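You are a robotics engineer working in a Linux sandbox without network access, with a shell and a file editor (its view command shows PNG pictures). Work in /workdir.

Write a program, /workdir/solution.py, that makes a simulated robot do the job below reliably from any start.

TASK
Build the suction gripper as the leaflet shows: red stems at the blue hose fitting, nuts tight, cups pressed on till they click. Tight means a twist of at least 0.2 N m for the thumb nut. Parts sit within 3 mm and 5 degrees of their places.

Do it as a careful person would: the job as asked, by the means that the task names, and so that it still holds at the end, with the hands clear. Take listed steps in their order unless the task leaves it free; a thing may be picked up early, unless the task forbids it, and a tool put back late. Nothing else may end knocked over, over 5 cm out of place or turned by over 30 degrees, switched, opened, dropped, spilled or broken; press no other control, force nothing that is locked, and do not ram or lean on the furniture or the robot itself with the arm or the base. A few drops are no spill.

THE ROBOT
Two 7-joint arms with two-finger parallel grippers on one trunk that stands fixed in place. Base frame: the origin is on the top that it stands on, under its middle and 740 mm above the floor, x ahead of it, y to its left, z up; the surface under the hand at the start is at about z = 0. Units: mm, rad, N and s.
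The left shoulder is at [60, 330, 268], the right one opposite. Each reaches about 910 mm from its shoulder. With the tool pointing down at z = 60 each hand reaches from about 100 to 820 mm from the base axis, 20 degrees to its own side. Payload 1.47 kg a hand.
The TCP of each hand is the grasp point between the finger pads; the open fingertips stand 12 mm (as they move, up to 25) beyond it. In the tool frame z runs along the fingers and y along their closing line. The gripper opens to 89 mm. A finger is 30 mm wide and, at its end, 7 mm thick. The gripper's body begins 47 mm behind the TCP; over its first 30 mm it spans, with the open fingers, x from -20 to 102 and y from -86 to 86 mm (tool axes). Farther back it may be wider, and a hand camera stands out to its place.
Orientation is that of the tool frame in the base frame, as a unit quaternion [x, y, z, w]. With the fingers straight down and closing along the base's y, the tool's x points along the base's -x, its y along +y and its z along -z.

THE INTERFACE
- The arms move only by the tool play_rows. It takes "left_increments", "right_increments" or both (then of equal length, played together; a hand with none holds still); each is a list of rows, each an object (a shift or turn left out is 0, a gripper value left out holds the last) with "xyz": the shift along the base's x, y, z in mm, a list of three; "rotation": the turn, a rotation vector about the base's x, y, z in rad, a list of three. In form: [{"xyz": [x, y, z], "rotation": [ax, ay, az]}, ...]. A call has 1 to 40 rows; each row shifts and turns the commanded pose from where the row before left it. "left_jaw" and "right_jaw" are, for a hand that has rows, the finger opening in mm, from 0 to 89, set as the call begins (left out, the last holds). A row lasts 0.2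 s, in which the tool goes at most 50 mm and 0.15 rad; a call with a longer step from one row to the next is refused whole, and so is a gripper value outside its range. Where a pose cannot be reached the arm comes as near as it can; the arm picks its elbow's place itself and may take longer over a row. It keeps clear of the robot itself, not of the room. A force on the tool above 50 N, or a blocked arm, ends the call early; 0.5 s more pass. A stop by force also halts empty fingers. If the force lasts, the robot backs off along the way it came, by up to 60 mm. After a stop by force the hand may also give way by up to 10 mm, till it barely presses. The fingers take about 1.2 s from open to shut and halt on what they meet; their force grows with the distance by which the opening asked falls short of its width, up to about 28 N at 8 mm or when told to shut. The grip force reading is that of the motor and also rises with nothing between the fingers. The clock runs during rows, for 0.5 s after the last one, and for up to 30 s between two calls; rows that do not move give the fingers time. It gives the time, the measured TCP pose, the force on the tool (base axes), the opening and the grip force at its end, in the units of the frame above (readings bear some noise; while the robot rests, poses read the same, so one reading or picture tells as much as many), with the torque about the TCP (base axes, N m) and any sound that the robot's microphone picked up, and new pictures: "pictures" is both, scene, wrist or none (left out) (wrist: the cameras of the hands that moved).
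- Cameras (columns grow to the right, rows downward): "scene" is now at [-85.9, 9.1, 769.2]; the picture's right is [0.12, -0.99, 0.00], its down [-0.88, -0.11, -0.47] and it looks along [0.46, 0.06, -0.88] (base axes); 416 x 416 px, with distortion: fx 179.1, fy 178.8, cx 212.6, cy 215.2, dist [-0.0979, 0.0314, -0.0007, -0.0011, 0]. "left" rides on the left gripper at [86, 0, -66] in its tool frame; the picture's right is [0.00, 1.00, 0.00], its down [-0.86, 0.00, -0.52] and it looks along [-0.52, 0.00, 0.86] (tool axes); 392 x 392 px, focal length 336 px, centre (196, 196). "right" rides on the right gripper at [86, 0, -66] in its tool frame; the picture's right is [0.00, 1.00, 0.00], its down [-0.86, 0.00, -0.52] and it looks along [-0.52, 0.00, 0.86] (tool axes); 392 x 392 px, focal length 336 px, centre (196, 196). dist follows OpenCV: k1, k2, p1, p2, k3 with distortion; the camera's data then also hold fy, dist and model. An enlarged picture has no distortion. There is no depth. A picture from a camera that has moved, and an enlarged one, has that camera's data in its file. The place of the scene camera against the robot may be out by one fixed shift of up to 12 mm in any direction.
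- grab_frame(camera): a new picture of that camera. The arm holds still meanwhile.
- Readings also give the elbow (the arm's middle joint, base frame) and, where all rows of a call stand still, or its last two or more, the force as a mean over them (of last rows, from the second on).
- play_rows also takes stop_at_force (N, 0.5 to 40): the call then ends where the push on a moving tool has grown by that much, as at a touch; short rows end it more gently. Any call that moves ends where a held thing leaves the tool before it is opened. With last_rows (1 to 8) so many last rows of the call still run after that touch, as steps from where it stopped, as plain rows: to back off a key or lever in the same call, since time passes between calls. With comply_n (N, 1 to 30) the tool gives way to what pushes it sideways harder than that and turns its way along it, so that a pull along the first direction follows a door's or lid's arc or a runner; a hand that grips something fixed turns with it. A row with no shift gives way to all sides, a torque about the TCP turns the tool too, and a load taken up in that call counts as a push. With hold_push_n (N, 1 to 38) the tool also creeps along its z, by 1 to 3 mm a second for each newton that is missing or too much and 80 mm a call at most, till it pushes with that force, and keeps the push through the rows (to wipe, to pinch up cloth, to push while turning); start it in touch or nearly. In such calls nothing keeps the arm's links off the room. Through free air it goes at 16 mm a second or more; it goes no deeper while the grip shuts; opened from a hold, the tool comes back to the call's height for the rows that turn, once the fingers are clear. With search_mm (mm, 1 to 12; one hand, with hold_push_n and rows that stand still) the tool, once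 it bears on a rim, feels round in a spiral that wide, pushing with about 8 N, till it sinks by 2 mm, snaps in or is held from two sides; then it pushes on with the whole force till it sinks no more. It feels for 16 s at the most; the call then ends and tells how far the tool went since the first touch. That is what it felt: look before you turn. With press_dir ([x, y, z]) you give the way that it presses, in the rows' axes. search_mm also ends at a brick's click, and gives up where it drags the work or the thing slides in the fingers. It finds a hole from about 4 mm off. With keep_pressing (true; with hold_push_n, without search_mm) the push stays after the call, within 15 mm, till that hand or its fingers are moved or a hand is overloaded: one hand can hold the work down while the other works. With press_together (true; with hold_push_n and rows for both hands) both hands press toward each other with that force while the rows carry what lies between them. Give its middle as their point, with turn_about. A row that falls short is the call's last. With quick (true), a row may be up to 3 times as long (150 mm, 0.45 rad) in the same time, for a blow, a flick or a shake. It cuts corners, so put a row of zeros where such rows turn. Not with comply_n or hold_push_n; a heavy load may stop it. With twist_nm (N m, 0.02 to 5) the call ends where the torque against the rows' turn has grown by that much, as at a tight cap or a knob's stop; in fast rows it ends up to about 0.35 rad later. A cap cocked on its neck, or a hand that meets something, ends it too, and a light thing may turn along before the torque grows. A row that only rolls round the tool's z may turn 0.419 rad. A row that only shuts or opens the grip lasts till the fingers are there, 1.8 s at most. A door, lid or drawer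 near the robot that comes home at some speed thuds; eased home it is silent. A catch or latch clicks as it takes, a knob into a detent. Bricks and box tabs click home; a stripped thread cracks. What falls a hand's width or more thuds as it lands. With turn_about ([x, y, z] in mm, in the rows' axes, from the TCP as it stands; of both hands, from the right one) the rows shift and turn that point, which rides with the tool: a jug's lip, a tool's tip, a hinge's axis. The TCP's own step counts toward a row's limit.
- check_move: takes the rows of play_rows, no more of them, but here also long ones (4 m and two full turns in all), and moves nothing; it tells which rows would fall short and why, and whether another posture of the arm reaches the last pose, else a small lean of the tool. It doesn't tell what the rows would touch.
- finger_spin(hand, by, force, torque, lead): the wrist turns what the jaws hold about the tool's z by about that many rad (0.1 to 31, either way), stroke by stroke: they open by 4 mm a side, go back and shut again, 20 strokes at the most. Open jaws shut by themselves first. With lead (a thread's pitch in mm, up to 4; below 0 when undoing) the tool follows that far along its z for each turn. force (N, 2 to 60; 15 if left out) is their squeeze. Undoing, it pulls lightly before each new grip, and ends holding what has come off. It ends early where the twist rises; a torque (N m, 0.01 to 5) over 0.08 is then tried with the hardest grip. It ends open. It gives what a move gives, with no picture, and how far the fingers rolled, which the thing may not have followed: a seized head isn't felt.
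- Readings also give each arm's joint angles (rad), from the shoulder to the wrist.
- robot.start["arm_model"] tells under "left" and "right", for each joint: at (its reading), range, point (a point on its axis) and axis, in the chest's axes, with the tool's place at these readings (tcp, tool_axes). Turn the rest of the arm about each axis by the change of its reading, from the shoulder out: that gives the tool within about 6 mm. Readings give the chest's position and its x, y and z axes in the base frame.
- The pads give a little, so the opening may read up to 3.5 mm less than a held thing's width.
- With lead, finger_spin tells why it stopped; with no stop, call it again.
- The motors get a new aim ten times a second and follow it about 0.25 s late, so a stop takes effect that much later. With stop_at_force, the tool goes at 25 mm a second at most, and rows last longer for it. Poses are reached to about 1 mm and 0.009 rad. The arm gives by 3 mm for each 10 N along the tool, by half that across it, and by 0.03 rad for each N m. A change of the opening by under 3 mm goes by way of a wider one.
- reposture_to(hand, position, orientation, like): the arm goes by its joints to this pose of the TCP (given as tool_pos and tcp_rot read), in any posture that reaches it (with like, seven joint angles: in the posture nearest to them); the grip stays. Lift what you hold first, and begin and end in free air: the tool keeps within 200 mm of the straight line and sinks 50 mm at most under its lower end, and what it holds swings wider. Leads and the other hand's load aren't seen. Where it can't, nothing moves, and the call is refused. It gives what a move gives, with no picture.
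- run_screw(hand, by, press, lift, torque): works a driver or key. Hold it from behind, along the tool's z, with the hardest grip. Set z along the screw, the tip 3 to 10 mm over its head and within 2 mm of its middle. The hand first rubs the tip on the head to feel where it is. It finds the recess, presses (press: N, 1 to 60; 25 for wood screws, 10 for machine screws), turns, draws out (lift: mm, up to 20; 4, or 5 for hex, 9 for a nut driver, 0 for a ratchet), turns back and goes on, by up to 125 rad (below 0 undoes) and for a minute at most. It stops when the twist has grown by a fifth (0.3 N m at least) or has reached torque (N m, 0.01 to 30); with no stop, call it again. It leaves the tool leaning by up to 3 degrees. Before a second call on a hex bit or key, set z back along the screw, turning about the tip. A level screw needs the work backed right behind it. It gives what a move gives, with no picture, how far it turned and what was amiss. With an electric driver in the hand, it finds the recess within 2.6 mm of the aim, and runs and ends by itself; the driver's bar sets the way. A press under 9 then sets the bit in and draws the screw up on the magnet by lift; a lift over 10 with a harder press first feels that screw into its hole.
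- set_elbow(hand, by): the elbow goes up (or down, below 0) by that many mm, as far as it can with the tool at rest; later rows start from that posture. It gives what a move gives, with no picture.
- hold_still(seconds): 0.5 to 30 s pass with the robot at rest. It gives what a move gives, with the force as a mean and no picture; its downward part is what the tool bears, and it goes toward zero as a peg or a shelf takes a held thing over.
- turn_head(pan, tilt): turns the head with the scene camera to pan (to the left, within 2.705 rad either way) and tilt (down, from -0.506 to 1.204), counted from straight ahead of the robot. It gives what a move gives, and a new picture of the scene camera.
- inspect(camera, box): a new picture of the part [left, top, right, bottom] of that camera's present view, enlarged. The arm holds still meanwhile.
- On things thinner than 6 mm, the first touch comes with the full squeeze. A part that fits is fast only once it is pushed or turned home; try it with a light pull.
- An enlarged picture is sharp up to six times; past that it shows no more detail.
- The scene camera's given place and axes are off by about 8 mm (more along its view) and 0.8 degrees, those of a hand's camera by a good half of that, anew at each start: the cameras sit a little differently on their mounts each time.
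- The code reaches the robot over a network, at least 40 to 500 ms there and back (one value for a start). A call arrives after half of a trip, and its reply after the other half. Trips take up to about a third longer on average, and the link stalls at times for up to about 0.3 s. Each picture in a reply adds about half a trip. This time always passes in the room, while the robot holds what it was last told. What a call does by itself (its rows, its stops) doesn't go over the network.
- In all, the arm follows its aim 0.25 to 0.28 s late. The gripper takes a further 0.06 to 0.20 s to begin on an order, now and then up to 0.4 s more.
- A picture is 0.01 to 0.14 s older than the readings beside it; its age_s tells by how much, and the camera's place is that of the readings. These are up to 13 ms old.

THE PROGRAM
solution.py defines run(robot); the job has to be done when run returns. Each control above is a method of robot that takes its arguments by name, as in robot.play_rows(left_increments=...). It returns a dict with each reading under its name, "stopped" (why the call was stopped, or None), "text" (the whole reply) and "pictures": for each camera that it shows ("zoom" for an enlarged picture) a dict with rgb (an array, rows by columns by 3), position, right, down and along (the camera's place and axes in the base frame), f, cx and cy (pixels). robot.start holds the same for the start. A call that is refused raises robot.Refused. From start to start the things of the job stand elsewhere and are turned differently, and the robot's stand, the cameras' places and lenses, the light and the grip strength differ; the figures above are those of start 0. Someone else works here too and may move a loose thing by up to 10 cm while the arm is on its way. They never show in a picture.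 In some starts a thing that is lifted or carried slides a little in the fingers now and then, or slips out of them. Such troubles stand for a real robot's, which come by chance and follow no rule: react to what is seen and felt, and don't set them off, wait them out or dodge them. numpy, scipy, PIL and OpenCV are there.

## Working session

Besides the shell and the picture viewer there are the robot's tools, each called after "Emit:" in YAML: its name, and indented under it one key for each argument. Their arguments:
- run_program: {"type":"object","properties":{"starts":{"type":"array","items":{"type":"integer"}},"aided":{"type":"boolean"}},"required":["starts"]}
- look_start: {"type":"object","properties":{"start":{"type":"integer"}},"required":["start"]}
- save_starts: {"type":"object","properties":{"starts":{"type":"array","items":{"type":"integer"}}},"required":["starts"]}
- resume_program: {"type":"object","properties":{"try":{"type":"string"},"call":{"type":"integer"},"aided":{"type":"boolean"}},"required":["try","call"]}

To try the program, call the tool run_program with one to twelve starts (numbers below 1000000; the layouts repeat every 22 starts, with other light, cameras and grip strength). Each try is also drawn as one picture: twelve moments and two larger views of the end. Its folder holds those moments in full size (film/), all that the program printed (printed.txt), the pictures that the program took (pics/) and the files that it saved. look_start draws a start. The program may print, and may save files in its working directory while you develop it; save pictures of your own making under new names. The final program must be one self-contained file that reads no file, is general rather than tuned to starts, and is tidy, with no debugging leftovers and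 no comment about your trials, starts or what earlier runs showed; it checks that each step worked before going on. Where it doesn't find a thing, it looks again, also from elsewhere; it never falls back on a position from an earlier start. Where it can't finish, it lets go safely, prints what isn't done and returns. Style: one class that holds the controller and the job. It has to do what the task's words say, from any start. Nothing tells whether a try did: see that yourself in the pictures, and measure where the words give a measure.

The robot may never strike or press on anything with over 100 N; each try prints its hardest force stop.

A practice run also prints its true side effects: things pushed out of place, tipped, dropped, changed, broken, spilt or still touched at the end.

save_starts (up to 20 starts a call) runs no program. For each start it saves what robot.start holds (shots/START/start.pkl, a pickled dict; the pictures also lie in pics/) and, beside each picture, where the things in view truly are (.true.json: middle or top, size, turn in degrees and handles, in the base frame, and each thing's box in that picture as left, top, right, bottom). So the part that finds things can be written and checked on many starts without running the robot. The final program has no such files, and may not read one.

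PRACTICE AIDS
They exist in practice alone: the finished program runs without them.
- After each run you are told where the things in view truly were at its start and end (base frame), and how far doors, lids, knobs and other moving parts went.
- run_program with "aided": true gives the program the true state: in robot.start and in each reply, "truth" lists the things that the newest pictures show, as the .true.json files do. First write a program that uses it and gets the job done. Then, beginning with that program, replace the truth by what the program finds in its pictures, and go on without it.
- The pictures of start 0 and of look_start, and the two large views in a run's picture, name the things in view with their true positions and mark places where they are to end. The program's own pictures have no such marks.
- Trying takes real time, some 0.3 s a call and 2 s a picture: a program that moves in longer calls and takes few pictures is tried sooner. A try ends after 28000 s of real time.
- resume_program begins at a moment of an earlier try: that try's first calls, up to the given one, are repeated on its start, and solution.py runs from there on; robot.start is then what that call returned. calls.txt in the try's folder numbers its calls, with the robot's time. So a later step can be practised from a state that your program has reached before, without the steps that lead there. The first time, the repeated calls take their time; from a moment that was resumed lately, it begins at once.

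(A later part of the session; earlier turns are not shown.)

```bash
cd /workdir && cat src/f_room.py src/g_core.py
```

```text
# ---------------------------------------------------------------------------- room for the hand
# A tool pose is (x, y, z, yaw, pitch), see tool_axes. Obstacles are clouds of points.
def axes_of(pose):
    return tool_axes(pose[3], pose[4])


def backed_off(pose, distance):
    return np.r_[pose[:3] - distance * axes_of(pose)[:, 2], pose[3:]]


def fingertip(width):
    """How far the fingertips stand beyond the TCP at this opening."""
    return np.sqrt(55.0 ** 2 - (width / 2 - 9.0) ** 2) - 29.7


def hand_boxes(shut, opened):
    """The hand as boxes (low and high corners, tool frame, y >= 0) while it moves between two openings."""
    inner, outer, tip = shut / 2, opened / 2, fingertip(min(max(shut, 18.0), opened))
    return np.array([[[-15.4, inner, -15], [15.4, outer + 7.5, tip]],
                     [[-10, inner, -20], [10, outer + 14.5, tip - 11]],
                     [[-16, inner - 2, -47], [16, outer + 20, -10]],
                     [[-8, 0, -47], [8, outer + 36, -25]],
                     [[-8, 0, -75], [8, min(outer + 53, 87), -38]],
                     [[-29, 0, -85], [29, 55, -44]],
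                     [[-40, 0, -175], [40, 56, -85]],
                     [[-59, 0, -123], [-30, 20, -80]],
                     [[70, 0, -103], [110, 17, -57]],
                     [[30, 0, -130], [85, 10, -80]],
                     [[-52, 0, -300], [52, 52, -175]]], float)


def box_corners(boxes):
    return np.array([[b[i, 0], s * b[1, 1], b[k, 2]] for b in boxes for i in (0, 1) for s in (-1, 1) for k in (0, 1)])


def gaps(boxes, pose, points):
    """For each box of the hand, its distance to the nearest point."""
    q = (points - pose[:3]) @ axes_of(pose)
    q[:, 1] = np.abs(q[:, 1])
    q = q[(np.abs(q[:, 0]) < 170) & (q[:, 1] < 150) & (q[:, 2] < 130) & (q[:, 2] > -360)]
    if not len(q):
        return np.full(len(boxes), 60.0)
    outside = np.maximum(boxes[:, None, 0] - q, q - boxes[:, None, 1])
    return (np.linalg.norm(np.maximum(outside, 0), axis=2) + np.minimum(outside.max(2), 0)).min(1)


def lowest(boxes, pose):
    return pose[2] + (box_corners(boxes) @ axes_of(pose)[2]).min()


def block_points(pose, half_x, half_y, heights, spacing, x=0.0, y=0.0):
    """The top of a block at the last height, and its outline at the others."""
    gx, gy = np.meshgrid(np.linspace(-half_x, half_x, int(2 * half_x / spacing) + 2),
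                         np.linspace(-half_y, half_y, int(2 * half_y / spacing) + 2))
    rim = (np.abs(gx) == half_x) | (np.abs(gy) == half_y)
    layers = [on_floor_plan(pose, x + gx[rim], y + gy[rim], z) for z in heights[:-1]]
    return np.vstack(layers + [on_floor_plan(pose, x + gx.ravel(), y + gy.ravel(), heights[-1])])


def tube_points(start, end, radius, spacing):
    start, end = np.asarray(start, float), np.asarray(end, float)
    across = cross_axes(unit(end - start))
    angles = np.linspace(0, 2 * np.pi, max(8, int(2 * np.pi * radius / spacing)), endpoint=False)
    ring = radius * np.c_[np.cos(angles), np.sin(angles)] @ across
    line = np.linspace(start, end, int(np.linalg.norm(end - start) / spacing) + 2)
    return np.vstack([(line[:, None] + ring).reshape(-1, 3), end + ring / 2, end])


def cross_axes(axis):
    first = unit(np.cross(axis, UP if abs(axis[2]) < 0.9 else [1.0, 0.0, 0.0]))
    return np.array([first, np.cross(axis, first)])


def wall_behind(leaflet, manifold):
    """Pose of the wall that the leaflet leans on; its x points into the wall."""
    back = on_floor_plan(leaflet, 2 * LEAFLET_DEPTH, 0, 0)
    return np.r_[back[:2], manifold[2] + np.pi / 2 * np.sign(np.sin(leaflet[2] - manifold[2]))]


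def fixed_points(manifold, leaflet):
    """The manifold, the leaflet with the wall behind it, and the robot's own feet and mast."""
    clouds = [block_points(manifold, *PLATE_HALF, (27, 38, PLATE_Z), 7), block_points(manifold, 60, 60, (8, 12), 8),
              tube_points(*on_floor_plan(manifold, np.array([110, 144]), 0, 38), 10, 6)]
    for i, j in CORNERS:
        foot = on_floor_plan(manifold, i * STUD_X, j * ROW_Y, PLATE_Z)
        clouds += [tube_points(foot, foot + UP * SPACER, 6.5, 5), tube_points(foot, foot + UP * STUD, 3, 5)]
    x, y = [g.ravel() for g in np.meshgrid(np.linspace(-1, 1, 41), np.linspace(-1, 1, 31))]
    clouds.append(on_floor_plan(leaflet, (1 + x) * LEAFLET_DEPTH, y * LEAFLET_HALF, (1 - np.abs(x)) * LEAFLET_Z))
    y, z = [g.ravel() for g in np.meshgrid(np.arange(-900, 901, 25), np.arange(0, 751, 25))]
    clouds.append(on_floor_plan(wall_behind(leaflet, manifold), 0, y, z))
    for shoulder in SHOULDER.values():
        foot = shoulder * [1, 1, 0]
        clouds += [tube_points(foot, foot + UP * 10, 66, 9), tube_points(foot, foot + UP * 330, 56, 14),
                   block_points((*foot[:2], 0), 35, 32, (20, 45, 70), 12, x=-85)]
    clouds += [tube_points([0, 0, 0], [0, 0, 12], 48, 9), tube_points([-10, 0, 0], [-10, 0, 760], 36, 14)]
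    return np.vstack(clouds)


def wrist_place(hand, pose):
    along = axes_of(pose)[:, 2]
    out = pose[:3] - 247 * along - SHOULDER[hand]
    return SHOULDER[hand] + out - 76 * unit(out - (out @ along) * along)


def limbs(hand, pose, elbow=None):
    """Points along an arm, four each for the upper arm, forearm, wrist, hand and camera. By default the elbow is up."""
    shoulder, wrist = SHOULDER[hand], wrist_place(hand, pose)
    if elbow is None:
        span, out = np.linalg.norm(wrist - shoulder), unit(wrist - shoulder)
        along = np.clip((UPPER_ARM ** 2 - FOREARM ** 2 + span ** 2) / (2 * span), -UPPER_ARM, UPPER_ARM)
        elbow = shoulder + along * out + np.sqrt(UPPER_ARM ** 2 - along ** 2) * unit(UP - out[2] * out)
    joints = np.array([shoulder, elbow, wrist, *pose[:3] + [[0, 0, -247], [0, 0, -30], [70, 0, -80]] @ axes_of(pose).T])
    return np.linspace(joints[:-1], joints[1:], 5, axis=1)[:, 1:].reshape(-1, 3)


def wrist_roll(hand, pose):
    """How far the last joint is from the middle of its range, with the elbow straight up."""
    return wrap(pose[3] - heading(pose[:3] - 150 * axes_of(pose)[:, 2] - SHOULDER[hand]) + np.pi)


def strain(hand, pose):
    """0 for an easy pose of the arm, 1 at the edge of what it can do."""
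    out = wrist_place(hand, pose) - SHOULDER[hand]
    span, roll = np.linalg.norm(out), abs(wrist_roll(hand, pose))
    ends = pose[:3] + np.array([[0, 0, -200], [110, 0, -80]]) @ axes_of(pose).T
    body, camera = np.linalg.norm((ends - SHOULDER[OTHER[hand]])[:, :2], axis=1)
    low_wrist = (pose[4] * np.cos(roll) - 0.6) / 0.45
    return max(0.0, (span - 560) / 72, (260 - span) / 130, (150 - np.hypot(*out[:2])) / 90, (roll - 2.1) / 0.85,
               (260 - body) / 65, (200 - camera) / 65, low_wrist)


def eased(start, end, step):
    """Poses from start to end, slow at both ends, no more than `step` mm or 0.14 rad apart."""
    span = max(np.linalg.norm(end[:3] - start[:3]) / step, np.linalg.norm(end[3:] - start[3:]) / 0.14)
    if span < 0.4:
        return [end]
    count = int(np.ceil(span + 1.2))
    speed = np.minimum(1.0, 0.4 + 0.6 * np.minimum(np.arange(count), np.arange(count)[::-1]))
    return list(start + np.outer(np.cumsum(speed) / speed.sum(), end - start))


# ---------------------------------------------------------------------------- ways to hold a part
CLEARANCE = np.array([1.5, 1.5, 3, 3, 4, 4, 5, 5, 5, 5, 8])
YAWS = np.arange(24) * np.pi / 12
STAND_OFF = (32, 45)
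PITCHES = (0.0, -0.25, 0.25, -0.45, 0.45, -0.58, 0.6, -0.68, 0.8, 0.95)


def room_at(boxes, pose, points, way):
    """What is left over the needed clearance, at a pose and on the way out of it."""
    points = points[np.linalg.norm(points - pose[:3], axis=1) < 400]
    room = 60.0 if lowest(boxes[2:], pose) > 4 else -1.0
    for distance in (0, 12, 28, 50):
        if room < 0:
            break
        room = min(room, (gaps(boxes, np.r_[pose[:3] + distance * way, pose[3:]], points) - CLEARANCE).min())
    return room


def grips_on(part, pitches):
    """The ways in which the pads can close on the part without touching what it lies on.

    Yields (cost, the part in the tool frame, the tool poses that hold it so).
    """
    spec, axis = KINDS[part.kind], part.axes[:, 2]
    (low, high), tip = spec.grip, fingertip(spec.width)
    zone = part.at + np.outer(np.linspace(low, high, 13) - height_of(part.kind) / 2, axis)
    floor = max(0.0, part.at[2] - hang(part.kind, part.axes))
    stands = np.sin(tilt_of(part)) < 0.12
    all_round = stands and not spec.half
    own, shut = part_points(part), hand_boxes(spec.width + 4, spec.width + 4)

    def grip(yaw, pitch, offset):
        square = stands and pitch == 0
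        depth = (high - low) / 2 if square else np.clip((high - low) / 2, 6, 8)
        pose = np.r_[zone[6] - tool_axes(yaw, pitch) @ [offset, 0, tip - depth], yaw, pitch]
        pose = backed_off(pose, max(0.0, floor + 1.5 - lowest(shut[:1], pose)) / np.cos(pitch))
        for rise in (0, 4, 8):
            local = (zone - pose[:3] - UP * rise) @ axes_of(pose)
            covered = np.mean((np.abs(local[:, 0]) < 14) & (local[:, 2] < tip - 2) & (local[:, 2] > -12)) * (high - low)
            if covered > 3.5 and (square or gaps(shut, pose, own - UP * rise).min() > 0.5):
                return 0.06 * abs(offset) + abs(pitch) + 0.2 * max(0.0, min(high - low - 2.5, 11) - covered), pose + [0, 0, rise, 0, 0]
        return None, None

    for yaw in (0.0,) if all_round else heading(part.axes[:, 0] if spec.half else axis) + np.array([0, np.pi]):
        for pitch in pitches:
            for offset in (0, 5, -5, 9, -9) if stands else (0, 4, -4, 8, -8, 12, -12, 16, -16):
                cost, pose = grip(yaw, pitch, offset)
                if pose is not None:
                    yield cost, relative(part, pose[:3], axes_of(pose)), [
                        np.r_[zone[6] + turn(UP * more) @ (pose[:3] - zone[6]), yaw + more, pitch]
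                        for more in (YAWS if all_round else (0.0,))]


def righting_pitch(held):
    """The pitch of the tool at which the held part stands upright."""
    pitch = np.arctan2(held.axes[0, 2], -held.axes[2, 2])
    return (pitch + 0.9) % np.pi - 0.9 if held.kind in ("filter", "bar") else pitch


def ways_down(held, slant=0.4):
    """(cost, pitch, height of the TCP) for setting a held part down, the more upright the better.

    slant: how far it may be left to tip into its resting position.
    """
    spec = KINDS[held.kind]
    boxes = hand_boxes(spec.width, spec.width + 14)
    ways = []
    for pitch in np.arange(-0.7, 1.16, 0.05).round(2):
        pose = np.array([0, 0, 0, 0, pitch])
        part = carried(held, pose[:3], axes_of(pose))
        height = hang(part.kind, part.axes) - part.at[2]
        drop = max(0.0, 1.2 - height - lowest(boxes[:2], pose), 5 - height - lowest(boxes[2:], pose))
        tilts = spec.tilts
        rest = tilts[np.argmin(np.abs(tilts - tilt_of(part)) - 0.1 * (tilts == 0))]
        amiss = abs(rest - tilt_of(part))
        if drop < 20 * slant + 2 and amiss < slant:
            ways.append((work_left(rest) + 8 * amiss + 0.35 * drop + 0.5 * abs(pitch) + 6 * max(0, -0.45 - pitch, pitch - 0.9),
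                         pitch, height + drop))
    return sorted(ways)


def work_left(tilt):
    return np.interp(tilt, (0, 0.15, 0.5, 1.6, 3.2), (0, 0, 7, 9, 18))


def seats_on(manifold):
    """The parts in their places, in the leaflet's order.

    entry: how far above its place a part first meets another. cover: the number of the seat that hides it later.
    """
    def seat(kind, x, y, foot, entry, cover=None):
        part = make_part(kind, on_floor_plan(manifold, x, y, PLATE_Z + foot + height_of(kind) / 2), turn(UP * manifold[2]))
        part.entry, part.cover = entry, cover
        return part

    stems, corners = {1: "red stem", -1: "grey stem"}, list(enumerate(CORNERS))
    seats = [seat("filter", i * PORT_X, j * ROW_Y, -PORT_DEPTH, PORT_DEPTH, 4 + k) for k, (i, j) in corners]
    seats += [seat(stems[i], i * PORT_X, j * ROW_Y, 0, height_of("filter") - PORT_DEPTH, 8 + k % 2) for k, (i, j) in corners]
    seats += [seat("bar", 0, j * ROW_Y, SPACER, height_of("red stem") - SPACER, 10 + k) for k, (i, j) in corners[:2]]
    seats += [seat("nut", i * STUD_X, j * ROW_Y, SPACER + SLAB_Z, STUD - SPACER - SLAB_Z) for i, j in CORNERS]
    return seats + [seat("cup", i * PORT_X, j * ROW_Y, height_of(stems[i]) - BARB, BARB) for i, j in CORNERS[::-1]]


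def sits_in(seat, view):
    found = fit_part(seat, [view], (0.5, 0.5, 4, 0.03, 0.03, 0.02))
    return found.score > 0.55 and np.linalg.norm(found.at - seat.at) < 2.7 and tilt_of(found) < 0.08


class Builder:
    def __init__(self, robot):
        self.robot = robot
        self.readings = dict(robot.start)
        self.aim = {hand: self.measured(hand) for hand in SHOULDER}
        self.mount = {hand: (CAMERA_AT, CAMERA_AXES) for hand in SHOULDER}
        self.pairs = {hand: [] for hand in SHOULDER}
        self.held = {hand: None for hand in SHOULDER}
        self.scene_shift = np.zeros(3)
        self.manifold = self.leaflet = self.fixed = self.board = None
        self.taken_from = {hand: None for hand in SHOULDER}
        self.loose, self.fitted, self.cluttered, self.failed_grips = [], {}, [], []
        self.seats, self.sounds, self.balks = [], "", Counter()
        self.strays, self.deadline = [], self.readings["t"] + TIME_ALLOWED

    # ------------------------------------------------------------------------ readings and rows
    def call(self, control, **arguments):
        if self.readings["t"] > self.deadline:
            self.deadline = self.readings["t"] + 200
            raise RuntimeError("the job takes too long")
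        reply = getattr(self.robot, control)(**arguments)
        self.readings.update(reply)
        self.sounds += str(reply.get("heard", ""))
        return reply

    def measured(self, hand):
        return (np.array(self.readings[hand + "_tool_pos"], float),
                Rotation.from_quat(self.readings[hand + "_tcp_rot"]).as_matrix())

    def width(self, hand):
        return self.readings[hand + "_grip_width"]

    def pose(self, hand):
        """The aim as a tool pose, its yaw counted on from the last joint's reading."""
        at, axes = self.aim[hand]
        yaw = heading(axes[:, 1]) - np.pi / 2
        pose = np.r_[at, yaw, np.arctan2(-axes[:, 2] @ level(yaw), -axes[2, 2])]
        joint = self.readings[hand + "_joint angles"][6] * (1 if hand == "left" else -1)
        nominal = heading(at - SHOULDER[hand]) - np.pi + joint
        pose[3] = nominal + wrap(yaw - nominal)
        return pose

    def play(self, hand, steps, jaw=None, **options):
        """Plays (shift, turn) steps as the rows of one call. Returns why it stopped early, or None.

        Raises InterruptedError if the held part has slipped out of the fingers.
        """
        at, axes = self.aim[hand]
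        rows, owed_shift, owed_spin = [], np.zeros(3), np.zeros(3)
        for shift, spin in steps:
            owed_shift, owed_spin = owed_shift + shift, owed_spin + spin
< truncated lines 303-310 >
...ing = "hold_push_n" in options
        if not (stopped or pushing) and (np.linalg.norm(now - at) > 12 or np.linalg.norm(rotvec(now_axes @ axes.T)) > 0.08):
            stopped = "fell short"
        self.aim[hand] = (now, now_axes) if stopped or pushing else (at, axes)
        held = self.held[hand]
        if held is not None and self.width(hand) < KINDS[held.kind].width - 5:
            self.held[hand] = None
            self.strays.append(carried(held, now, now_axes))
            raise InterruptedError(f"a {held.kind} slipped out")
        return stopped

    def steps_to(self, hand, poses):
        frames = [self.aim[hand]] + [(pose[:3], axes_of(pose)) for pose in poses]
        return [(b[0] - a[0], rotvec(b[1] @ a[1].T)) for a, b in zip(frames, frames[1:])]

    def follow(self, hand, poses, jaw=None, **options):
        for first in range(0, len(poses), 40):
            stopped = self.play(hand, self.steps_to(hand, poses[first:first + 40]), jaw, **options)
            if stopped:
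                return stopped
        return None

    def shift(self, hand, by, step, jaw=None, spin=np.zeros(3), **options):
        """Moves straight on from the present aim, `step` mm a row."""
        count = int(np.clip(np.ceil(max(np.linalg.norm(by) / step, np.linalg.norm(spin) / 0.1)), 1, 40))
        return self.play(hand, [(np.asarray(by) / count, spin / count)] * count, jaw, **options)

    def close_in(self, hand, goal, point, way, distances, **options):
        """Brings a point of the tool frame to its place at `goal` from the side `way`, righting the error as it comes."""
        axes = axes_of(goal)
        for distance in distances:
            at, now = self.measured(hand)
            spin = 0.7 * rotvec(axes @ now.T)
            by = goal[:3] + distance * way + axes @ point - (at + turn(spin) @ now @ point)
            stopped = self.shift(hand, by, max(np.linalg.norm(by) / 3, 1.5), spin=spin, **options)
            if stopped:
                return stopped
        return None

    def set_jaw(self, hand, jaw):
        self.shift(hand, np.zeros(3), 1, jaw)

    def glide(self, hand, goal, step=30.0, jaw=None, **options):
        start = self.pose(hand)
        goal = np.r_[goal[:3], start[3] + wrap(goal[3] - start[3]), goal[4]]
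        return self.follow(hand, eased(start, goal, step), jaw, **options)

    def roll(self, hand, by, jaw, step=0.41, **options):
        """Sets the fingers, and then rolls the hand about its own axis; `by` counts anticlockwise from above."""
        count, axis = int(abs(by) / step) + 2, -self.aim[hand][1][:, 2]
        shares = np.r_[0, 0.5, np.ones(count - 2), 0.5] / (count - 1)
        return self.play(hand, [(np.zeros(3), share * by * axis) for share in shares], jaw, **options)

    def trust_readings(self, hand, share):
        """Draws the remembered aim towards the measured pose, so that the two don't drift apart."""
        (at, axes), (now, now_axes) = self.aim[hand], self.measured(hand)
        self.aim[hand] = (at + share * (now - at), turn(share * rotvec(now_axes @ axes.T)) @ axes)

    # ------------------------------------------------------------------------ getting about
    def obstacles(self, but=()):
        parts = [*self.loose, *self.fitted.values(), *filter(None, [self.board])]
        return np.vstack([self.fixed] + [part_points(part) for part in parts if not any(part is other for other in but)])

    def arm(self, hand):
        return limbs(hand, self.pose(hand), np.array(self.readings[hand + "_elbow"]))

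    def elbow_room(self, hand, poses):
        """What the arm has to spare in these poses, from the other arm and from the wall."""
        arms, wall = np.array([limbs(hand, pose) for pose in poses]), wall_behind(self.leaflet, self.manifold)
        before_wall = (np.r_[wall[:2], 0] - arms[:, :12]) @ level(wall[2])
        return min(cdist(arms.reshape(-1, 3), self.arm(OTHER[hand])).min() - 180, before_wall.min() - 80)

    def boxes(self, hand, jaw=None):
        width = self.width(hand)
        boxes = hand_boxes(*sorted((width, width if jaw is None else jaw)))
        if self.held[hand] is not None:
            points = part_points(self.held[hand])
            points[:, 1] = np.abs(points[:, 1])
            boxes = np.vstack([boxes, [[points.min(0) * [1, 0, 1], points.max(0)]]])
        return boxes

    def route(self, hand, goal, jaw=None):
        """Rows up, across and down to the goal, as low as is safe, that keep the last joint within its range."""
        start, shoulder = self.pose(hand), SHOULDER[hand]
        bearing = [heading(pose[:3] - shoulder) for pose in (start, goal)]
        goal = goal.copy()
        goal[3] += 2 * np.pi * np.round((bearing[1] - np.pi + wrist_roll(hand, goal) - goal[3]) / (2 * np.pi))
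        radius = [np.linalg.norm((pose[:3] - shoulder)[:2]) for pose in (start, goal)]
        boxes, points = self.boxes(hand, jaw), self.obstacles()
        spare = min(0.0, self.elbow_room(hand, [start]) - 15)
        if self.elbow_room(hand, [goal]) < spare:
            return None
        least = min(12.0, *[gaps(boxes, pose, points).min() - 1 for pose in (start, goal)])
        step = 45.0 if self.held[hand] is None else 32.0
        near = np.linalg.norm(goal[:2] - start[:2]) < 40
        floor = 0 if near else 85 - min(lowest(boxes, pose) - pose[2] for pose in (start, goal))
        best = None
        for height in (0, 150, 185, 225, 270, 330, 400):
            for bend in (0.0, 1.0):
                ends = [np.r_[p[:2], max(p[2], floor, height, min(start[2], goal[2])), p[3:]] for p in (start, goal)]
                length = np.hypot(radius[1] - radius[0], max(radius) * (bearing[1] - bearing[0]))
                spin = np.linalg.norm(ends[1][3:] - ends[0][3:])
                span = 1.03 * max(np.hypot(length, ends[1][2] - ends[0][2]) / step, spin / 0.14)
                across = []
                for t, *_ in eased(np.zeros(5), np.eye(5)[0], 1 / max(span, 0.1)):
                    pose = ends[0] + t * (ends[1] - ends[0])
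                    arc = shoulder + np.interp(t, (0, 1), radius) * level(np.interp(t, (0, 1), bearing))
                    pose[:2] += bend * (arc[:2] - pose[:2])
                    across.append(pose)
                path = [p for a, b in ((start, ends[0]), (ends[1], goal)) for p in
                        (across if a is ends[1] else []) + (eased(a, b, step) if abs(a[2] - b[2]) > 1 else [])]
                hardest = max(strain(hand, pose) for pose in path)
                if hardest > max(0.95, strain(hand, start), strain(hand, goal)) + 0.05 or self.elbow_room(hand, path) < spare:
                    continue
                room = min(gaps(boxes, pose, points).min() for pose in path)
                if room >= least:
                    return path
                if room > 2 and (best is None or room > best[0]):
                    best = (room, path)

    def can_follow(self, hand, path):
        path = path[::-1][::1 + len(path) // 30][::-1]
        rows = [{"xyz": shift.tolist(), "rotation": spin.tolist()} for shift, spin in self.steps_to(hand, path)]
        return hand + " hand would fall short" not in self.robot.check_move(**{hand + "_increments": rows})

    def raise_elbow(self, hand):
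        """Brings the elbow back over the line from shoulder to wrist, away from the walls and the mast."""
        out = unit((wrist_place(hand, self.pose(hand)) - SHOULDER[hand]) * [1, 1, 0])
        if abs(np.cross(out, self.readings[hand + "_elbow"] - SHOULDER[hand])[2]) > 45:
            self.call("set_elbow", hand=hand, by=300)

    def travel(self, hand, goal, jaw=None, onward=()):
        """Goes to the goal if it can, and if it could go on from there to the poses `onward`."""
        path = self.route(hand, goal, jaw)
        if not path or not self.can_follow(hand, [*path, *onward]):
            return False
        bearings = np.unwrap([heading(wrist_place(hand, pose) - SHOULDER[hand]) for pose in path])
        swept = np.cumsum(np.abs(np.diff(bearings, prepend=bearings[0])))
        legs = np.floor(swept / (swept[-1] + 1e-6) * np.ceil(swept[-1] / 0.9))
        for leg in np.unique(legs):
            stopped = self.follow(hand, [pose for pose, k in zip(path, legs) if k == leg], jaw)
            self.raise_elbow(hand)
            if stopped:
                return False
        self.trust_readings(hand, 0.5)
        return True

    def reach(self, hand, goal, jaw=None, onward=()):
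        self.make_room(OTHER[hand], goal)
        return self.travel(hand, goal, jaw, onward)

    def make_room(self, hand, goal=None):
        """Parks this hand away from the manifold, and from the other arm on its way to `goal`."""
        other, start = OTHER[hand], self.pose(hand)
        way = () if goal is None else np.linspace(self.pose(other), goal, 4)[1:]
        busy = np.vstack([on_floor_plan(self.manifold, 0, 0, np.array([150, 300, 450])), *(limbs(other, pose) for pose in way)])

        def crowding(pose):
            return np.linalg.norm(np.maximum(320 - cdist(limbs(hand, pose), busy).min(1), 0))

        now, roll = crowding(start), np.clip(wrist_roll(hand, start), -2.0, 2.0)
        if now < 70:
            return
        spots = [np.r_[(SHOULDER[hand] + r * level(a))[:2], z, a - np.pi + roll, 0.0]
                 for r, z in ((300, 320), (400, 320), (500, 350)) for a in np.arange(-1.8, 1.81, 0.15)]
        spots = sorted((spot for spot in spots if crowding(spot) < now - 65 and self.elbow_room(hand, [spot]) > 0),
                       key=lambda spot: crowding(spot) + 0.15 * np.linalg.norm(spot[:3] - start[:3]))
        boxes, points = self.boxes(hand), self.obstacles()
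        for spot in islice((spot for spot in spots if gaps(boxes, spot, points).min() > 35), 20):
            if self.travel(hand, spot):
                return

    def stand_clear(self):
        for hand in SHOULDER:
            self.make_room(hand)

    # ------------------------------------------------------------------------ cameras
    def stated_tool(self, picture):
        view = make_view(picture)
        axes = view.axes @ CAMERA_AXES.T
        return view.at - axes @ CAMERA_AT, axes

    def hand_view(self, hand, picture):
        """The picture with its camera's true place: the stated one, tied to the readings and the measured mount."""
        at, axes = self.stated_tool(picture)
        pairs = self.pairs[hand]
        if pairs:
            tilt = turn(np.mean([rotvec(read[1] @ stated[1].T) for read, stated in pairs], 0))
            at, axes = tilt @ at + np.mean([read[0] - tilt @ stated[0] for read, stated in pairs], 0), tilt @ axes
        view = make_view(picture, at + axes @ self.mount[hand][0], axes @ self.mount[hand][1])
        view.tool, view.width = (at, axes), self.width(hand)
        return view

    def picture(self, camera, eye=None, place=None, radius=None):
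        """A new picture; with a place, enlarged to that radius round it as seen from `eye`."""
        if place is None:
            return self.call("grab_frame", camera=camera)["pictures"][camera]
        size = eye.rgb.shape[0]
        half = int(np.clip(eye.f * radius / np.linalg.norm(place - eye.at), size / 12, size / 2))
        u, v = np.clip(np.round(project(eye, place)), half, size - half).astype(int).tolist()
        return self.call("inspect", camera=camera, box=[u - half, v - half, u + half, v + half])["pictures"]["zoom"]

    def eye(self, hand, tool=None):
        at, axes = tool or self.measured(hand)
        return Record(at=at + axes @ self.mount[hand][0], axes=axes @ self.mount[hand][1], f=CAMERA_F,
                      centre=np.full(2, CAMERA_PX / 2 - 0.5), rgb=np.empty((CAMERA_PX, CAMERA_PX, 0)))

    def look(self, hand, place=None, radius=None):
        return self.hand_view(hand, self.picture(hand, self.eye(hand), place, radius))

    def look_from_head(self, place=None, radius=None):
        view = make_view(self.picture("scene", self.head, place, radius))
        view.at = view.at + self.scene_shift
        return view

    # ------------------------------------------------------------------------ finding the work
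    def find_bench(self):
        pan, tilt = self.readings["head pan, tilt"]
        picture = self.robot.start["pictures"]["scene"]
        for turned in (0.0, 0.3, -0.3, None):
            self.head = make_view(picture)
            self.manifold = find_manifold(self.head, np.array([330.0, 0.0]), 340)
            self.leaflet = None if self.manifold is None else find_leaflet(self.head, self.manifold)
            if self.leaflet is not None:
                self.fixed = fixed_points(self.manifold, self.leaflet)
                return
            if turned is None:
                raise RuntimeError("the manifold and its leaflet were not found")
            for hand, side in (("left", 1), ("right", -1)):
                self.glide(hand, self.pose(hand) + [-20, side * 40, 30, 0, 0])
            picture = self.call("turn_head", pan=pan + turned, tilt=tilt)["pictures"]["scene"]

    def calibrate(self, hand):
        """Measures where the camera sits on the hand, and the manifold's pose, from views of the four ports."""
        manifold, shots = self.manifold, []
        way = -1 if wrist_roll(hand, self.pose(hand)) > 0 else 1
        plan = [(0, 0, 215, -2.0), (-60, 0, 165, -2.0), (60, 0, 165, -1.4), (0, 0, 100, -0.5), (-40, -40, 190, 0.6),
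                (40, 0, 120, 1.6), (0, 0, 200, 1.0), (-50, 0, 140, 0.0), (50, 0, 140, -1.0)]
        for x, y, height, roll in plan:
            at = on_floor_plan(manifold, x, y, PLATE_Z + height)
            pose = np.r_[at, heading(at - SHOULDER[hand]) - np.pi + way * roll, 0.0]
            if strain(hand, pose) > 0.9 or not self.reach(hand, pose, 89):
                continue
            self.call("hold_still", seconds=0.5)
            picture = self.picture(hand, self.eye(hand), np.r_[manifold[:2], PLATE_Z], 75 if shots else 110)
            self.pairs[hand].append((self.measured(hand), self.stated_tool(picture)))
            view = self.hand_view(hand, picture)
            seen = find_ports(view, manifold)
            rims = {} if seen is None else {k: rim_centre(view, p) for k, p in enumerate(port_places(seen))}
            rims = {k: unit((p - view.at) @ view.axes) for k, p in rims.items() if p is not None}
            if len(rims) >= 2:
                shots.append((picture, rims))
                manifold = seen
            if len(shots) >= 6:
                break
        if len(shots) < 4:
            raise RuntimeError(f"the {hand} camera could not be measured on the manifold")
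        sightings = [(*self.hand_view(hand, picture).tool, k, ray) for picture, rims in shots for k, ray in rims.items()]
        self.mount[hand], manifold, error = solve_mount(sightings, manifold)
        if error > 0.6:
            raise RuntimeError(f"the views of the {hand} camera do not agree")
        self.manifold = manifold
```

```bash
cd /workdir && sed -n 46,66p src/g_core.py; sed -n 318,330p src/g_core.py; cat src/h_track.py src/i_handle.py
```

```text
        """Plays (shift, turn) steps as the rows of one call. Returns why it stopped early, or None.

        Raises InterruptedError if the held part has slipped out of the fingers.
        """
        at, axes = self.aim[hand]
        rows, owed_shift, owed_spin = [], np.zeros(3), np.zeros(3)
        for shift, spin in steps:
            owed_shift, owed_spin = owed_shift + shift, owed_spin + spin
            shift, spin = np.round(owed_shift, 1), np.round(owed_spin, 3)
            at, axes, owed_shift, owed_spin = at + shift, turn(spin) @ axes, owed_shift - shift, owed_spin - spin
            rows.append({"xyz": shift.tolist(), "rotation": spin.tolist()})
        if jaw is not None:
            options[hand + "_jaw"] = float(np.clip(jaw, 0, 89))
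        stopped = self.call("play_rows", **{hand + "_increments": rows}, **options)["stopped"]
        now, now_axes = self.measured(hand)
        pushing = "hold_push_n" in options
        if not (stopped or pushing) and (np.linalg.norm(now - at) > 12 or np.linalg.norm(rotvec(now_axes @ axes.T)) > 0.08):
            stopped = "fell short"
        self.aim[hand] = (now, now_axes) if stopped or pushing else (at, axes)
        held = self.held[hand]
        if held is not None and self.width(hand) < KINDS[held.kind].width - 5:
            raise RuntimeError(f"the {hand} camera could not be measured on the manifold")
        sightings = [(*self.hand_view(hand, picture).tool, k, ray) for picture, rims in shots for k, ray in rims.items()]
        self.mount[hand], manifold, error = solve_mount(sightings, manifold)
        if error > 0.6:
            raise RuntimeError(f"the views of the {hand} camera do not agree")
        self.manifold = manifold

    def survey(self):
        """Ties the head's camera to the manifold, and looks over the bench with it."""
        self.stand_clear()
        view = self.look_from_head(np.r_[self.manifold[:2], PLATE_Z], 170)
        seen = find_ports(view, self.manifold)
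        if seen is not None:
            self.scene_shift = self.scene_shift + np.r_[self.manifold[:2] - seen[:2], 0]
        view = self.look_from_head(on_floor_plan(self.leaflet, 40, 0, 110), 280)
        self.leaflet = find_leaflet(view, self.manifold, self.leaflet)
        self.fixed = fixed_points(self.manifold, self.leaflet)
        self.board = find_board(self.look_from_head(on_floor_plan(self.manifold, 280, 0, 0), 300), self.manifold, self.leaflet)
        for view in self.head_views():
            self.note(view)

    def head_views(self):
        for x in (0, 350, -350):
            for y in (-130, 120):
                yield self.look_from_head(on_floor_plan(self.manifold, x, y, 0), 215)

    # ------------------------------------------------------------------------ keeping track of the loose parts
    def taken(self):
        return [*self.fitted.values(), *(carried(part, *self.measured(hand)) for hand, part in self.held.items() if part)]

    def is_loose(self, part):
        return any(other is part for other in self.loose)

    def forget(self, part):
        self.loose = [other for other in self.loose if other is not part]

    def in_sight(self, view, part, share=0.9):
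        points = part_points(part)
        shown = in_picture(view, project(view, points), 3) & ~behind_fingers(view, points)
        shown &= ~out_of_sight(view.at, points + UP, self.manifold, self.leaflet)
        return shown.mean() > share

    def note(self, view, thorough=False):
        """Brings the list of loose parts up to date with a picture."""
        close = hasattr(view, "tool")
        error = 4.0 if close else 8.0
        odd = [part for part in self.loose if close and (part.at[2] > PLATE_Z or tilt_of(part) > 0.3)
               and fit_part(part, [view], (3, 3, 1, 0.05, 0.05, 0.1)).score > 0.55]
        toppled = thorough or any(part.kind == "grey stem" and tilt_of(part) > 0.3 for part in self.loose)
        seen = detect(view, KIT, self.manifold, self.leaflet, self.taken() + odd, toppled)
        for part in [part for part in self.loose if not any(part is other for other in odd)]:
            alike = [other for other in seen if other.kind == part.kind and separation(other, part) < 22]
            again = min(alike, key=lambda other: separation(other, part), default=None)
            seen = [other for other in seen if other is not again]
            if again is not None and again.score > (0.3 if KINDS[part.kind].hue is not None else 0.5):
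                moved = np.linalg.norm(again.at - part.at) > 3 * error
                if again.score > 0.62 and (moved or error <= part.error) and self.in_sight(view, again, 0.7):
                    vars(part).update(vars(again), error=error)
            elif close and self.in_sight(view, part) and (KINDS[part.kind].hue is None or filling(part, view) < 0.2):
                covers = [other for other in self.loose + self.taken() if other is not part and other.kind != "bar"]
                if part.kind == "bar" or not any(crosses(view.at, part.at, other) for other in covers):
                    self.forget(part)
        for part in seen:
            if part.score > {"grey stem": 0.68, "bar": 0.62}.get(part.kind, 0.55) - 0.13 * thorough:
                part.error = error
                self.loose.append(part)
        if close and self.board is not None and self.in_sight(view, self.board, 0.3):
            board = fit_part(self.board, [view], (4, 4, 0.02, 0.002, 0.002, 0.03), reaches=(8, 5, 3, 2))
            self.board = board if board.score > 0.4 else self.board

    def go_and_look(self, hand, place, distance, yaw=None, unlike=None, radius=None):
        """A view of the place, taken near this yaw and from another side than the view `unlike`; None if there is none."""
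        yaw, now = self.pose(hand)[3] if yaw is None else yaw, self.pose(hand)[3]
        jaw = 89 if self.held[hand] is None else None
        boxes, points, options = self.boxes(hand, jaw), self.obstacles(), []
        for far in (1.0, 1.25, 1.55):
            for pitch in (0.0, -0.3, 0.3, -0.55):
                for aside in YAWS - np.pi:
                    axes = tool_axes(yaw + aside, pitch)
                    along = axes @ CAMERA_AXES[:, 2]
                    eye = place - distance * far * along
                    pose = np.r_[eye - axes @ CAMERA_AT, yaw + aside, pitch]
                    if strain(hand, pose) < 0.92 and (unlike is None or along @ unit(place - unlike.at) < 0.91):
                        swing = abs(wrist_roll(hand, pose) - wrist_roll(hand, np.r_[pose[:3], now, 0]))
                        cost = 0.6 * abs(aside) + 0.15 * swing + 2 * abs(pitch) + 3 * far + 2 * strain(hand, pose) ** 2
                        options.append((cost, pose, eye))
        failed = []
        for _, pose, eye in sorted(options, key=lambda option: option[0]):
            ring = place + [[0, 0, 6], [7, 0, 0], [-7, 0, 0], [0, 7, 0], [0, -7, 0]]
            if place[2] < PLATE_Z and out_of_sight(eye, ring, self.manifold, self.leaflet).sum() > 1:
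                continue
            if len(failed) < 8 and all(np.linalg.norm(eye - other) > 60 for other in failed):
                if lowest(boxes, pose) > 72 and gaps(boxes, pose, points).min() > 12:
                    if self.reach(hand, pose, jaw):
                        return self.look(hand, place if radius else None, radius)
                    failed.append(eye)
        return None

    def nearest_hand(self, place):
        return min(SHOULDER, key=lambda hand: abs(np.linalg.norm((place - SHOULDER[hand])[:2]) - 330))

    def views_of(self, place, distance, count):
        """Close views of a place, each from another side."""
        first, view = self.nearest_hand(place), None
        for k in range(count):
            for hand in (first, OTHER[first]):
                new = self.go_and_look(hand, place, distance, self.pose(hand)[3] + 2.1 * (k > 0), view)
                if new is not None:
                    view = new
                    yield view
                    break

    def views_in_search(self, kind, near):
        """(view, whether to look hard): round `near`, from the head, and then all over the bench with the hands."""
        for again in (False, True):
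            thorough = again or near is not None
            for place in [near] * (near is not None) + [np.r_[self.manifold[:2], PLATE_Z]] * again:
                yield from ((view, True) for view in self.views_of(place, 300, 3))
            self.stand_clear()
            yield from ((view, thorough) for view in self.head_views())
            side = 1 if kind in ("filter", "cup") else -1
            rows = ((-200, 0, 170), (-280, -100, 90))[again]
            places = [on_floor_plan(self.manifold, side * x, y, 0) for k, x in enumerate((230, 460, 0, -230, -460, 660, -660))
                      for y in rows[::(1, -1)[k % 2]]]
            for place in places:
                yield from ((view, thorough) for view in self.views_of(place, 330, 1))

    def count(self, kind):
        return sum(part.kind == kind for part in self.loose)

    def search(self, kind, near, most=None):
        """Looks for one more part of this kind, in `most` pictures. Returns whether it found one."""
        known = self.count(kind)
        for view, thorough in islice(self.views_in_search(kind, near), most):
            self.note(view, thorough)
            if self.count(kind) > known:
                return True
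        return False

    def track_down(self, stray):
        """Looks where a part that fell has come to rest: on the seat below it, or round there."""
        for seat in (self.seats[number] for number in self.open_seats()):
            if seat.kind == stray.kind and np.linalg.norm((seat.at - stray.at)[:2]) < 25:
                views = list(self.views_of(seat.at + UP * seat.entry / 2, 260 if seat.kind == "bar" else 180, 2))
                fits = [fit_part(make_part(seat.kind, seat.at + UP * rise, seat.axes), views, (2, 2, 3, 0.1, 0.1, 0.05))
                        for rise in np.arange(0, seat.entry + 3, 3.0) if views]
                if fits and max(fit.score for fit in fits) > 0.55:
                    self.loose.append(max(fits, key=lambda fit: fit.score))
                    return
        self.search(stray.kind, np.r_[stray.at[:2], 20], 9)

    def examine(self, part, hand, yaw=None):
        """Measures a part and its neighbours from two sides. Returns whether it is there."""
        distance, views = 290 if part.kind == "bar" else 185, []
        yaws = [None, None] if yaw is None else [yaw + 0.9 * np.sign(wrap(self.pose(hand)[3] - yaw)), yaw]
        for yaw in yaws:
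            unlike = views[0] if views else None
            view = self.go_and_look(hand, part.at, distance, yaw, unlike) or self.go_and_look(OTHER[hand], part.at, distance, None, unlike)
            if view is None:
                self.forget(part)
            else:
                self.note(view)
            if not self.is_loose(part):
                return False
            views.append(view)
        for other in self.loose:
            near = min(separation(other, part), separation(part, other)) < 85
            if other is part or near and all(self.in_sight(view, other, 0.7) for view in views):
                found = locate(other, views)
                if found.score > (0.55 if KINDS[other.kind].hue is None else 0.45):
                    vars(other).update(vars(found))
                elif other is part:
                    self.forget(part)
        for other in sorted(self.loose, key=lambda other: (other is not part, other.error)):
            for twin in self.loose if self.is_loose(other) else ():
                if twin is not other and twin.kind == other.kind and separation(twin, other) < radius_of(other.kind):
                    self.forget(twin)
        return self.is_loose(part)

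    # ------------------------------------------------------------------------ taking and setting down
    def grips(self, part, seat, but=()):
        """The ways to take a part, the best first; `direct` ones go straight to the seat, the others back to the bench."""
        width, queue = KINDS[part.kind].width, []
        fitting = self.fitting_costs(seat) if seat is not None else {}
        relay = 2.5 + 5 * (part.kind == "bar") + 1.5 * self.balks["relay"] * (tilt_of(part) < 0.2)
        for cost, held, poses in grips_on(part, PITCHES if tilt_of(part) < 0.2 else np.arange(-6, 11) / 10):
            lean = abs(righting_pitch(held))
            plans = [(False, relay + way[0]) for way in ways_down(held, 0.3)[:1]]
            if seat is not None and lean < 0.2:
                plans.append((True, 2 * lean))
            for hand, pose in ((hand, pose) for hand in SHOULDER for pose in poses):
                effort = strain(hand, pose)
                if effort < 0.97:
                    swing = abs(wrist_roll(hand, pose) - wrist_roll(hand, self.pose(hand)))
                    total = cost + 3 * effort ** 2 + 0.1 * swing + np.linalg.norm(pose[:2] - SHOULDER[hand][:2]) / 500
                    queue += [Record(cost=total + extra + more + (fitting[hand] if direct else 0), hand=hand, pose=pose,
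                                     jaw=width + spare, held=held, direct=direct)
                              for direct, extra in plans for spare, more in ((15, 0.0), (7, 0.8))]
        queue = sorted((grip.cost, k, False, grip) for k, grip in enumerate(queue))
        points, seatable = self.obstacles([part, *but]), {}
        while queue:
            cost, k, checked, grip = heapq.heappop(queue)
            if any(hand == grip.hand and np.linalg.norm((grip.pose - pose) * [1, 1, 1, 0, 160]) < 14
                   and abs(wrap(grip.pose[3] - pose[3])) < 0.4 for hand, pose in self.failed_grips):
                continue
            if checked:
                yield grip
                continue
            room = room_at(hand_boxes(width, grip.jaw), grip.pose, points, -axes_of(grip.pose)[:, 2])
            key = grip.hand, id(grip.held)
            if room >= 0 and grip.direct and key not in seatable:
                seatable[key] = self.seat_pose(grip.hand, grip.held, seat, but=[part, *but])[1] is not None
            if room >= 0 and (not grip.direct or seatable[key]):
                heapq.heappush(queue, (cost + 4 / (1 + min(room, 10)) - 4 / 11, k, True, grip))

    def fitting_costs(self, seat):
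        """For each hand, how much harder than the other one it finds it to fill this seat."""
        held = next(grips_on(seat, (0.0,)))[1]
        costs = {hand: min(self.seat_pose(hand, held, seat)[0], 20) + 2 * self.balks[hand] for hand in SHOULDER}
        return {hand: cost - min(costs.values()) for hand, cost in costs.items()}

    def best_grip(self, part, seat, but=()):
        return next(self.grips(part, seat, but), None)

    def approach(self, part, grip):
        self.failed_grips.append((grip.hand, grip.pose))
        return self.reach(grip.hand, backed_off(grip.pose, STAND_OFF[part.kind.endswith("stem")]), grip.jaw, [grip.pose])

    def take(self, part, grip):
        """From just before the part, grips it and lifts it. Returns whether the hand holds it."""
        hand, pose, width = grip.hand, grip.pose, KINDS[part.kind].width
        way, tip = -axes_of(pose)[:, 2], np.array([0, 0, fingertip(width)])
        view = self.look(hand, *(() if part.kind == "bar" else (part.at, 45)))
        again = fit_part(part, [view], (1.0, 1.0, 0.2, 0.01, 0.01, 0.01), reaches=(2, 1.2, 1))
        if again.score < min(0.4, 0.6 * part.score):
            self.failed_grips.pop()
            part.error = 8.0
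            self.note(self.look(hand))
            self.glide(hand, backed_off(pose, 90))
            return False
        pose = np.r_[pose[:3] + (again.at - part.at) * [1, 1, 0], pose[3:]]
        if self.close_in(hand, pose, tip, way, (9, 0), stop_at_force=4):
            self.glide(hand, backed_off(pose, 90))
            part.error = 8.0
            return False
        self.set_jaw(hand, 0)
        held = relative(again, *self.measured(hand))
        held.at[1] = 0.0
        self.forget(part)
        if not width - 5 < self.width(hand) < width + 3:
            self.let_go(hand, grip.jaw + 6, way)
            part.error = 8.0
            self.loose.append(part)
            return False
        self.held[hand], self.taken_from[hand] = held, pose
        self.shift(hand, 6 * UP, 3)
        self.glide(hand, backed_off(self.pose(hand), STAND_OFF[part.kind.endswith("stem")] + 50 * (part.at[2] > PLATE_Z)), 15)
        self.check_held(hand)
        self.failed_grips = []
        return True

    def check_held(self, hand):
        """Measures anew how the part sits in the fingers."""
        held = self.held[hand]
        expected = carried(held, *self.measured(hand))
        view = self.look(hand, *(() if held.kind == "bar" else (expected.at, 16 + 0.6 * height_of(held.kind))))
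        expected = carried(held, *view.tool)
        fits = [fit_part(expected, [view], (shift, 0.25, shift, 0.005, tilt, 0.005), view.tool[1], reaches)
                for shift, tilt, reaches in ((0.4, 0.01, (1.5, 1.2, 1)), (4, 0.01, (8, 6, 4, 3, 2, 1.2, 1)),
                                             (4, 0.2, (8, 6, 4, 3, 2, 1.2, 1)))]
        best = fits[np.argmax([fit.score - 0.08 * k for k, fit in enumerate(fits)])]
        self.held[hand] = relative(best, *view.tool)

    def let_go(self, hand, jaw, way=UP, distance=45):
        self.held[hand] = None
        self.set_jaw(hand, jaw)
        self.shift(hand, 12 * way, 6)
        self.shift(hand, (distance - 12) * way, 17)

    def free_spots(self, hand, held):
        """(pose of the tool, place) for setting the held part down on the open bench, the best first."""
        boxes = hand_boxes(KINDS[held.kind].width, KINDS[held.kind].width + 14)
        points = self.obstacles()
        low = np.vstack([points[points[:, 2] < 90][:, :2], *self.cluttered])
        local = np.mgrid[-420:421:30, -300:151:30].reshape(2, -1)
        places = on_floor_plan(self.manifold, *local, 0)
        places = places[places[:, 0] > 110]
        space = cKDTree(low).query(places[:, :2])[0] - (95 if held.kind == "bar" else 0)
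        here, options = self.measured(hand)[0], []
        for place, clear in zip(places[space > 50], space[space > 50]):
            own, other = [np.linalg.norm((place - SHOULDER[side])[:2]) for side in (hand, OTHER[hand])]
            cost = np.linalg.norm(place - here) / 500 + 60 / min(clear, 110) + max(0, 240 - np.linalg.norm(place)) / 60
            cost += sum(max(0, 290 - r, r - 560) for r in (own, other)) / 80 + max(0, own - other) / 120
            options.append((cost, place))
        spots = []
        for cost, place in sorted(options, key=lambda option: option[0])[:25]:
            for extra, pitch, height in ways_down(held)[:3]:
                for yaw in YAWS[::2]:
                    pose = np.r_[place[:2] - (tool_axes(yaw, pitch) @ held.at)[:2], height, yaw, pitch]
                    swing = abs(wrist_roll(hand, pose) - wrist_roll(hand, self.pose(hand)))
                    roll = max(0.0, abs(wrist_roll(hand, pose)) - 1.0) * (abs(pitch) > 0.3)
                    if strain(hand, pose) < 0.85:
                        spots.append((cost + extra + 2 * strain(hand, pose) ** 2 + 0.1 * swing + roll, pose, place))
        for _, pose, place in sorted(spots, key=lambda spot: spot[0]):
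            if all(np.linalg.norm(place[:2] - other) > 45 for other in self.cluttered) and room_at(boxes, pose, points, UP) > 10:
                yield pose, place

    def set_down(self, hand):
        """Sets the held part down on bare bench, as upright as the grip allows, or else where it came from."""
        bare = None
        for pose, place in islice(self.free_spots(hand, self.held[hand]), 12):
            if bare is None or np.linalg.norm(bare - place) > 1:
                view = self.go_and_look(hand, place, 260, pose[3])
                if view is None or not is_bare(view, place, self.taken()):
                    self.cluttered.append(place[:2])
                    continue
                bare = place
            if self.reach(hand, pose + [0, 0, 30, 0, 0], onward=[pose]):
                self.check_held(hand)
                ways = ways_down(self.held[hand]) or [(0, *pose[[4, 2]])]
                _, pitch, height = min(ways, key=lambda way: way[0] + 12 * abs(way[1] - pose[4]))
                return self.put_down(hand, np.r_[pose[:2], height, pose[3], pitch])
        pose = self.taken_from[hand]
        if not self.reach(hand, backed_off(pose, 45) + [0, 0, 7, 0, 0]):
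            raise RuntimeError("there is no place to set a part down")
        self.put_down(hand, pose)

    def put_down(self, hand, pose):
        self.glide(hand, pose + [0, 0, 7, 0, 0], 10, stop_at_force=4)
        self.shift(hand, UP * (pose[2] - 0.7 - self.measured(hand)[0][2]), 1.2, stop_at_force=2)
        part = carried(self.held[hand], *self.measured(hand))
        part.error = 8.0
        self.let_go(hand, KINDS[part.kind].width + 14, unit(UP - axes_of(pose)[:, 2]), 60)
        self.loose.append(part)

    def in_the_way(self, part, seat):
        """A loose part that lies on this one, or that keeps the fingers from it."""
        near = [other for other in self.loose if other is not part and other.kind != "bar" and separation(other, part) < 70]
        for other in near if part.kind == "bar" else ():
            local = np.abs((part_points(other) - part.at) @ part.axes)
            if np.any(np.all(local[:, :2] < np.add(KINDS["bar"].half, 4), 1)):
                return other

        def can_take(but):
            grip = self.best_grip(part, seat, but)
            return grip is not None and (grip.direct or part.kind != "bar")

        if not near or can_take([]) or not can_take(near):
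            return None
        return next((other for other in near if can_take([other])), min(near, key=lambda other: separation(other, part)))

    def fetch(self, seat):
        """Takes a part for this seat, first moving and turning it, or what is in its way, as needed. Returns the hand."""
        blocker, snags, lost_at = None, Counter(), None

        def trouble(part):
            work = np.linalg.norm(part.at - seat.at) / 300 + work_left(tilt_of(part)) / 30 + snags[id(part)]
            return work - part.score - 1.5 * (part.at[2] > PLATE_Z)

        for _ in range(20):
            if not self.count(seat.kind) and not self.search(seat.kind, lost_at):
                raise RuntimeError(f"no {seat.kind} is to be found")
            part = blocker or min((part for part in self.loose if part.kind == seat.kind), key=trouble)
            aim = None if blocker else seat
            grip, blocker = self.best_grip(part, aim), None
            if not self.examine(part, grip.hand if grip else self.nearest_hand(part.at), grip and grip.pose[3]):
                lost_at = part.at
                continue
            snags[id(part)] += 0.3
            blocker = self.in_the_way(part, aim)
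            if blocker:
                continue
            grip = next((grip for grip in islice(self.grips(part, aim), 16) if self.approach(part, grip)), None)
            if grip is None:
                self.failed_grips = []
            elif self.take(part, grip):
                if grip.direct:
                    return grip.hand
                self.balks["relay"] += tilt_of(part) < 0.2 and aim is not None
                self.set_down(grip.hand)
        raise RuntimeError(f"no {seat.kind} could be picked up")
```

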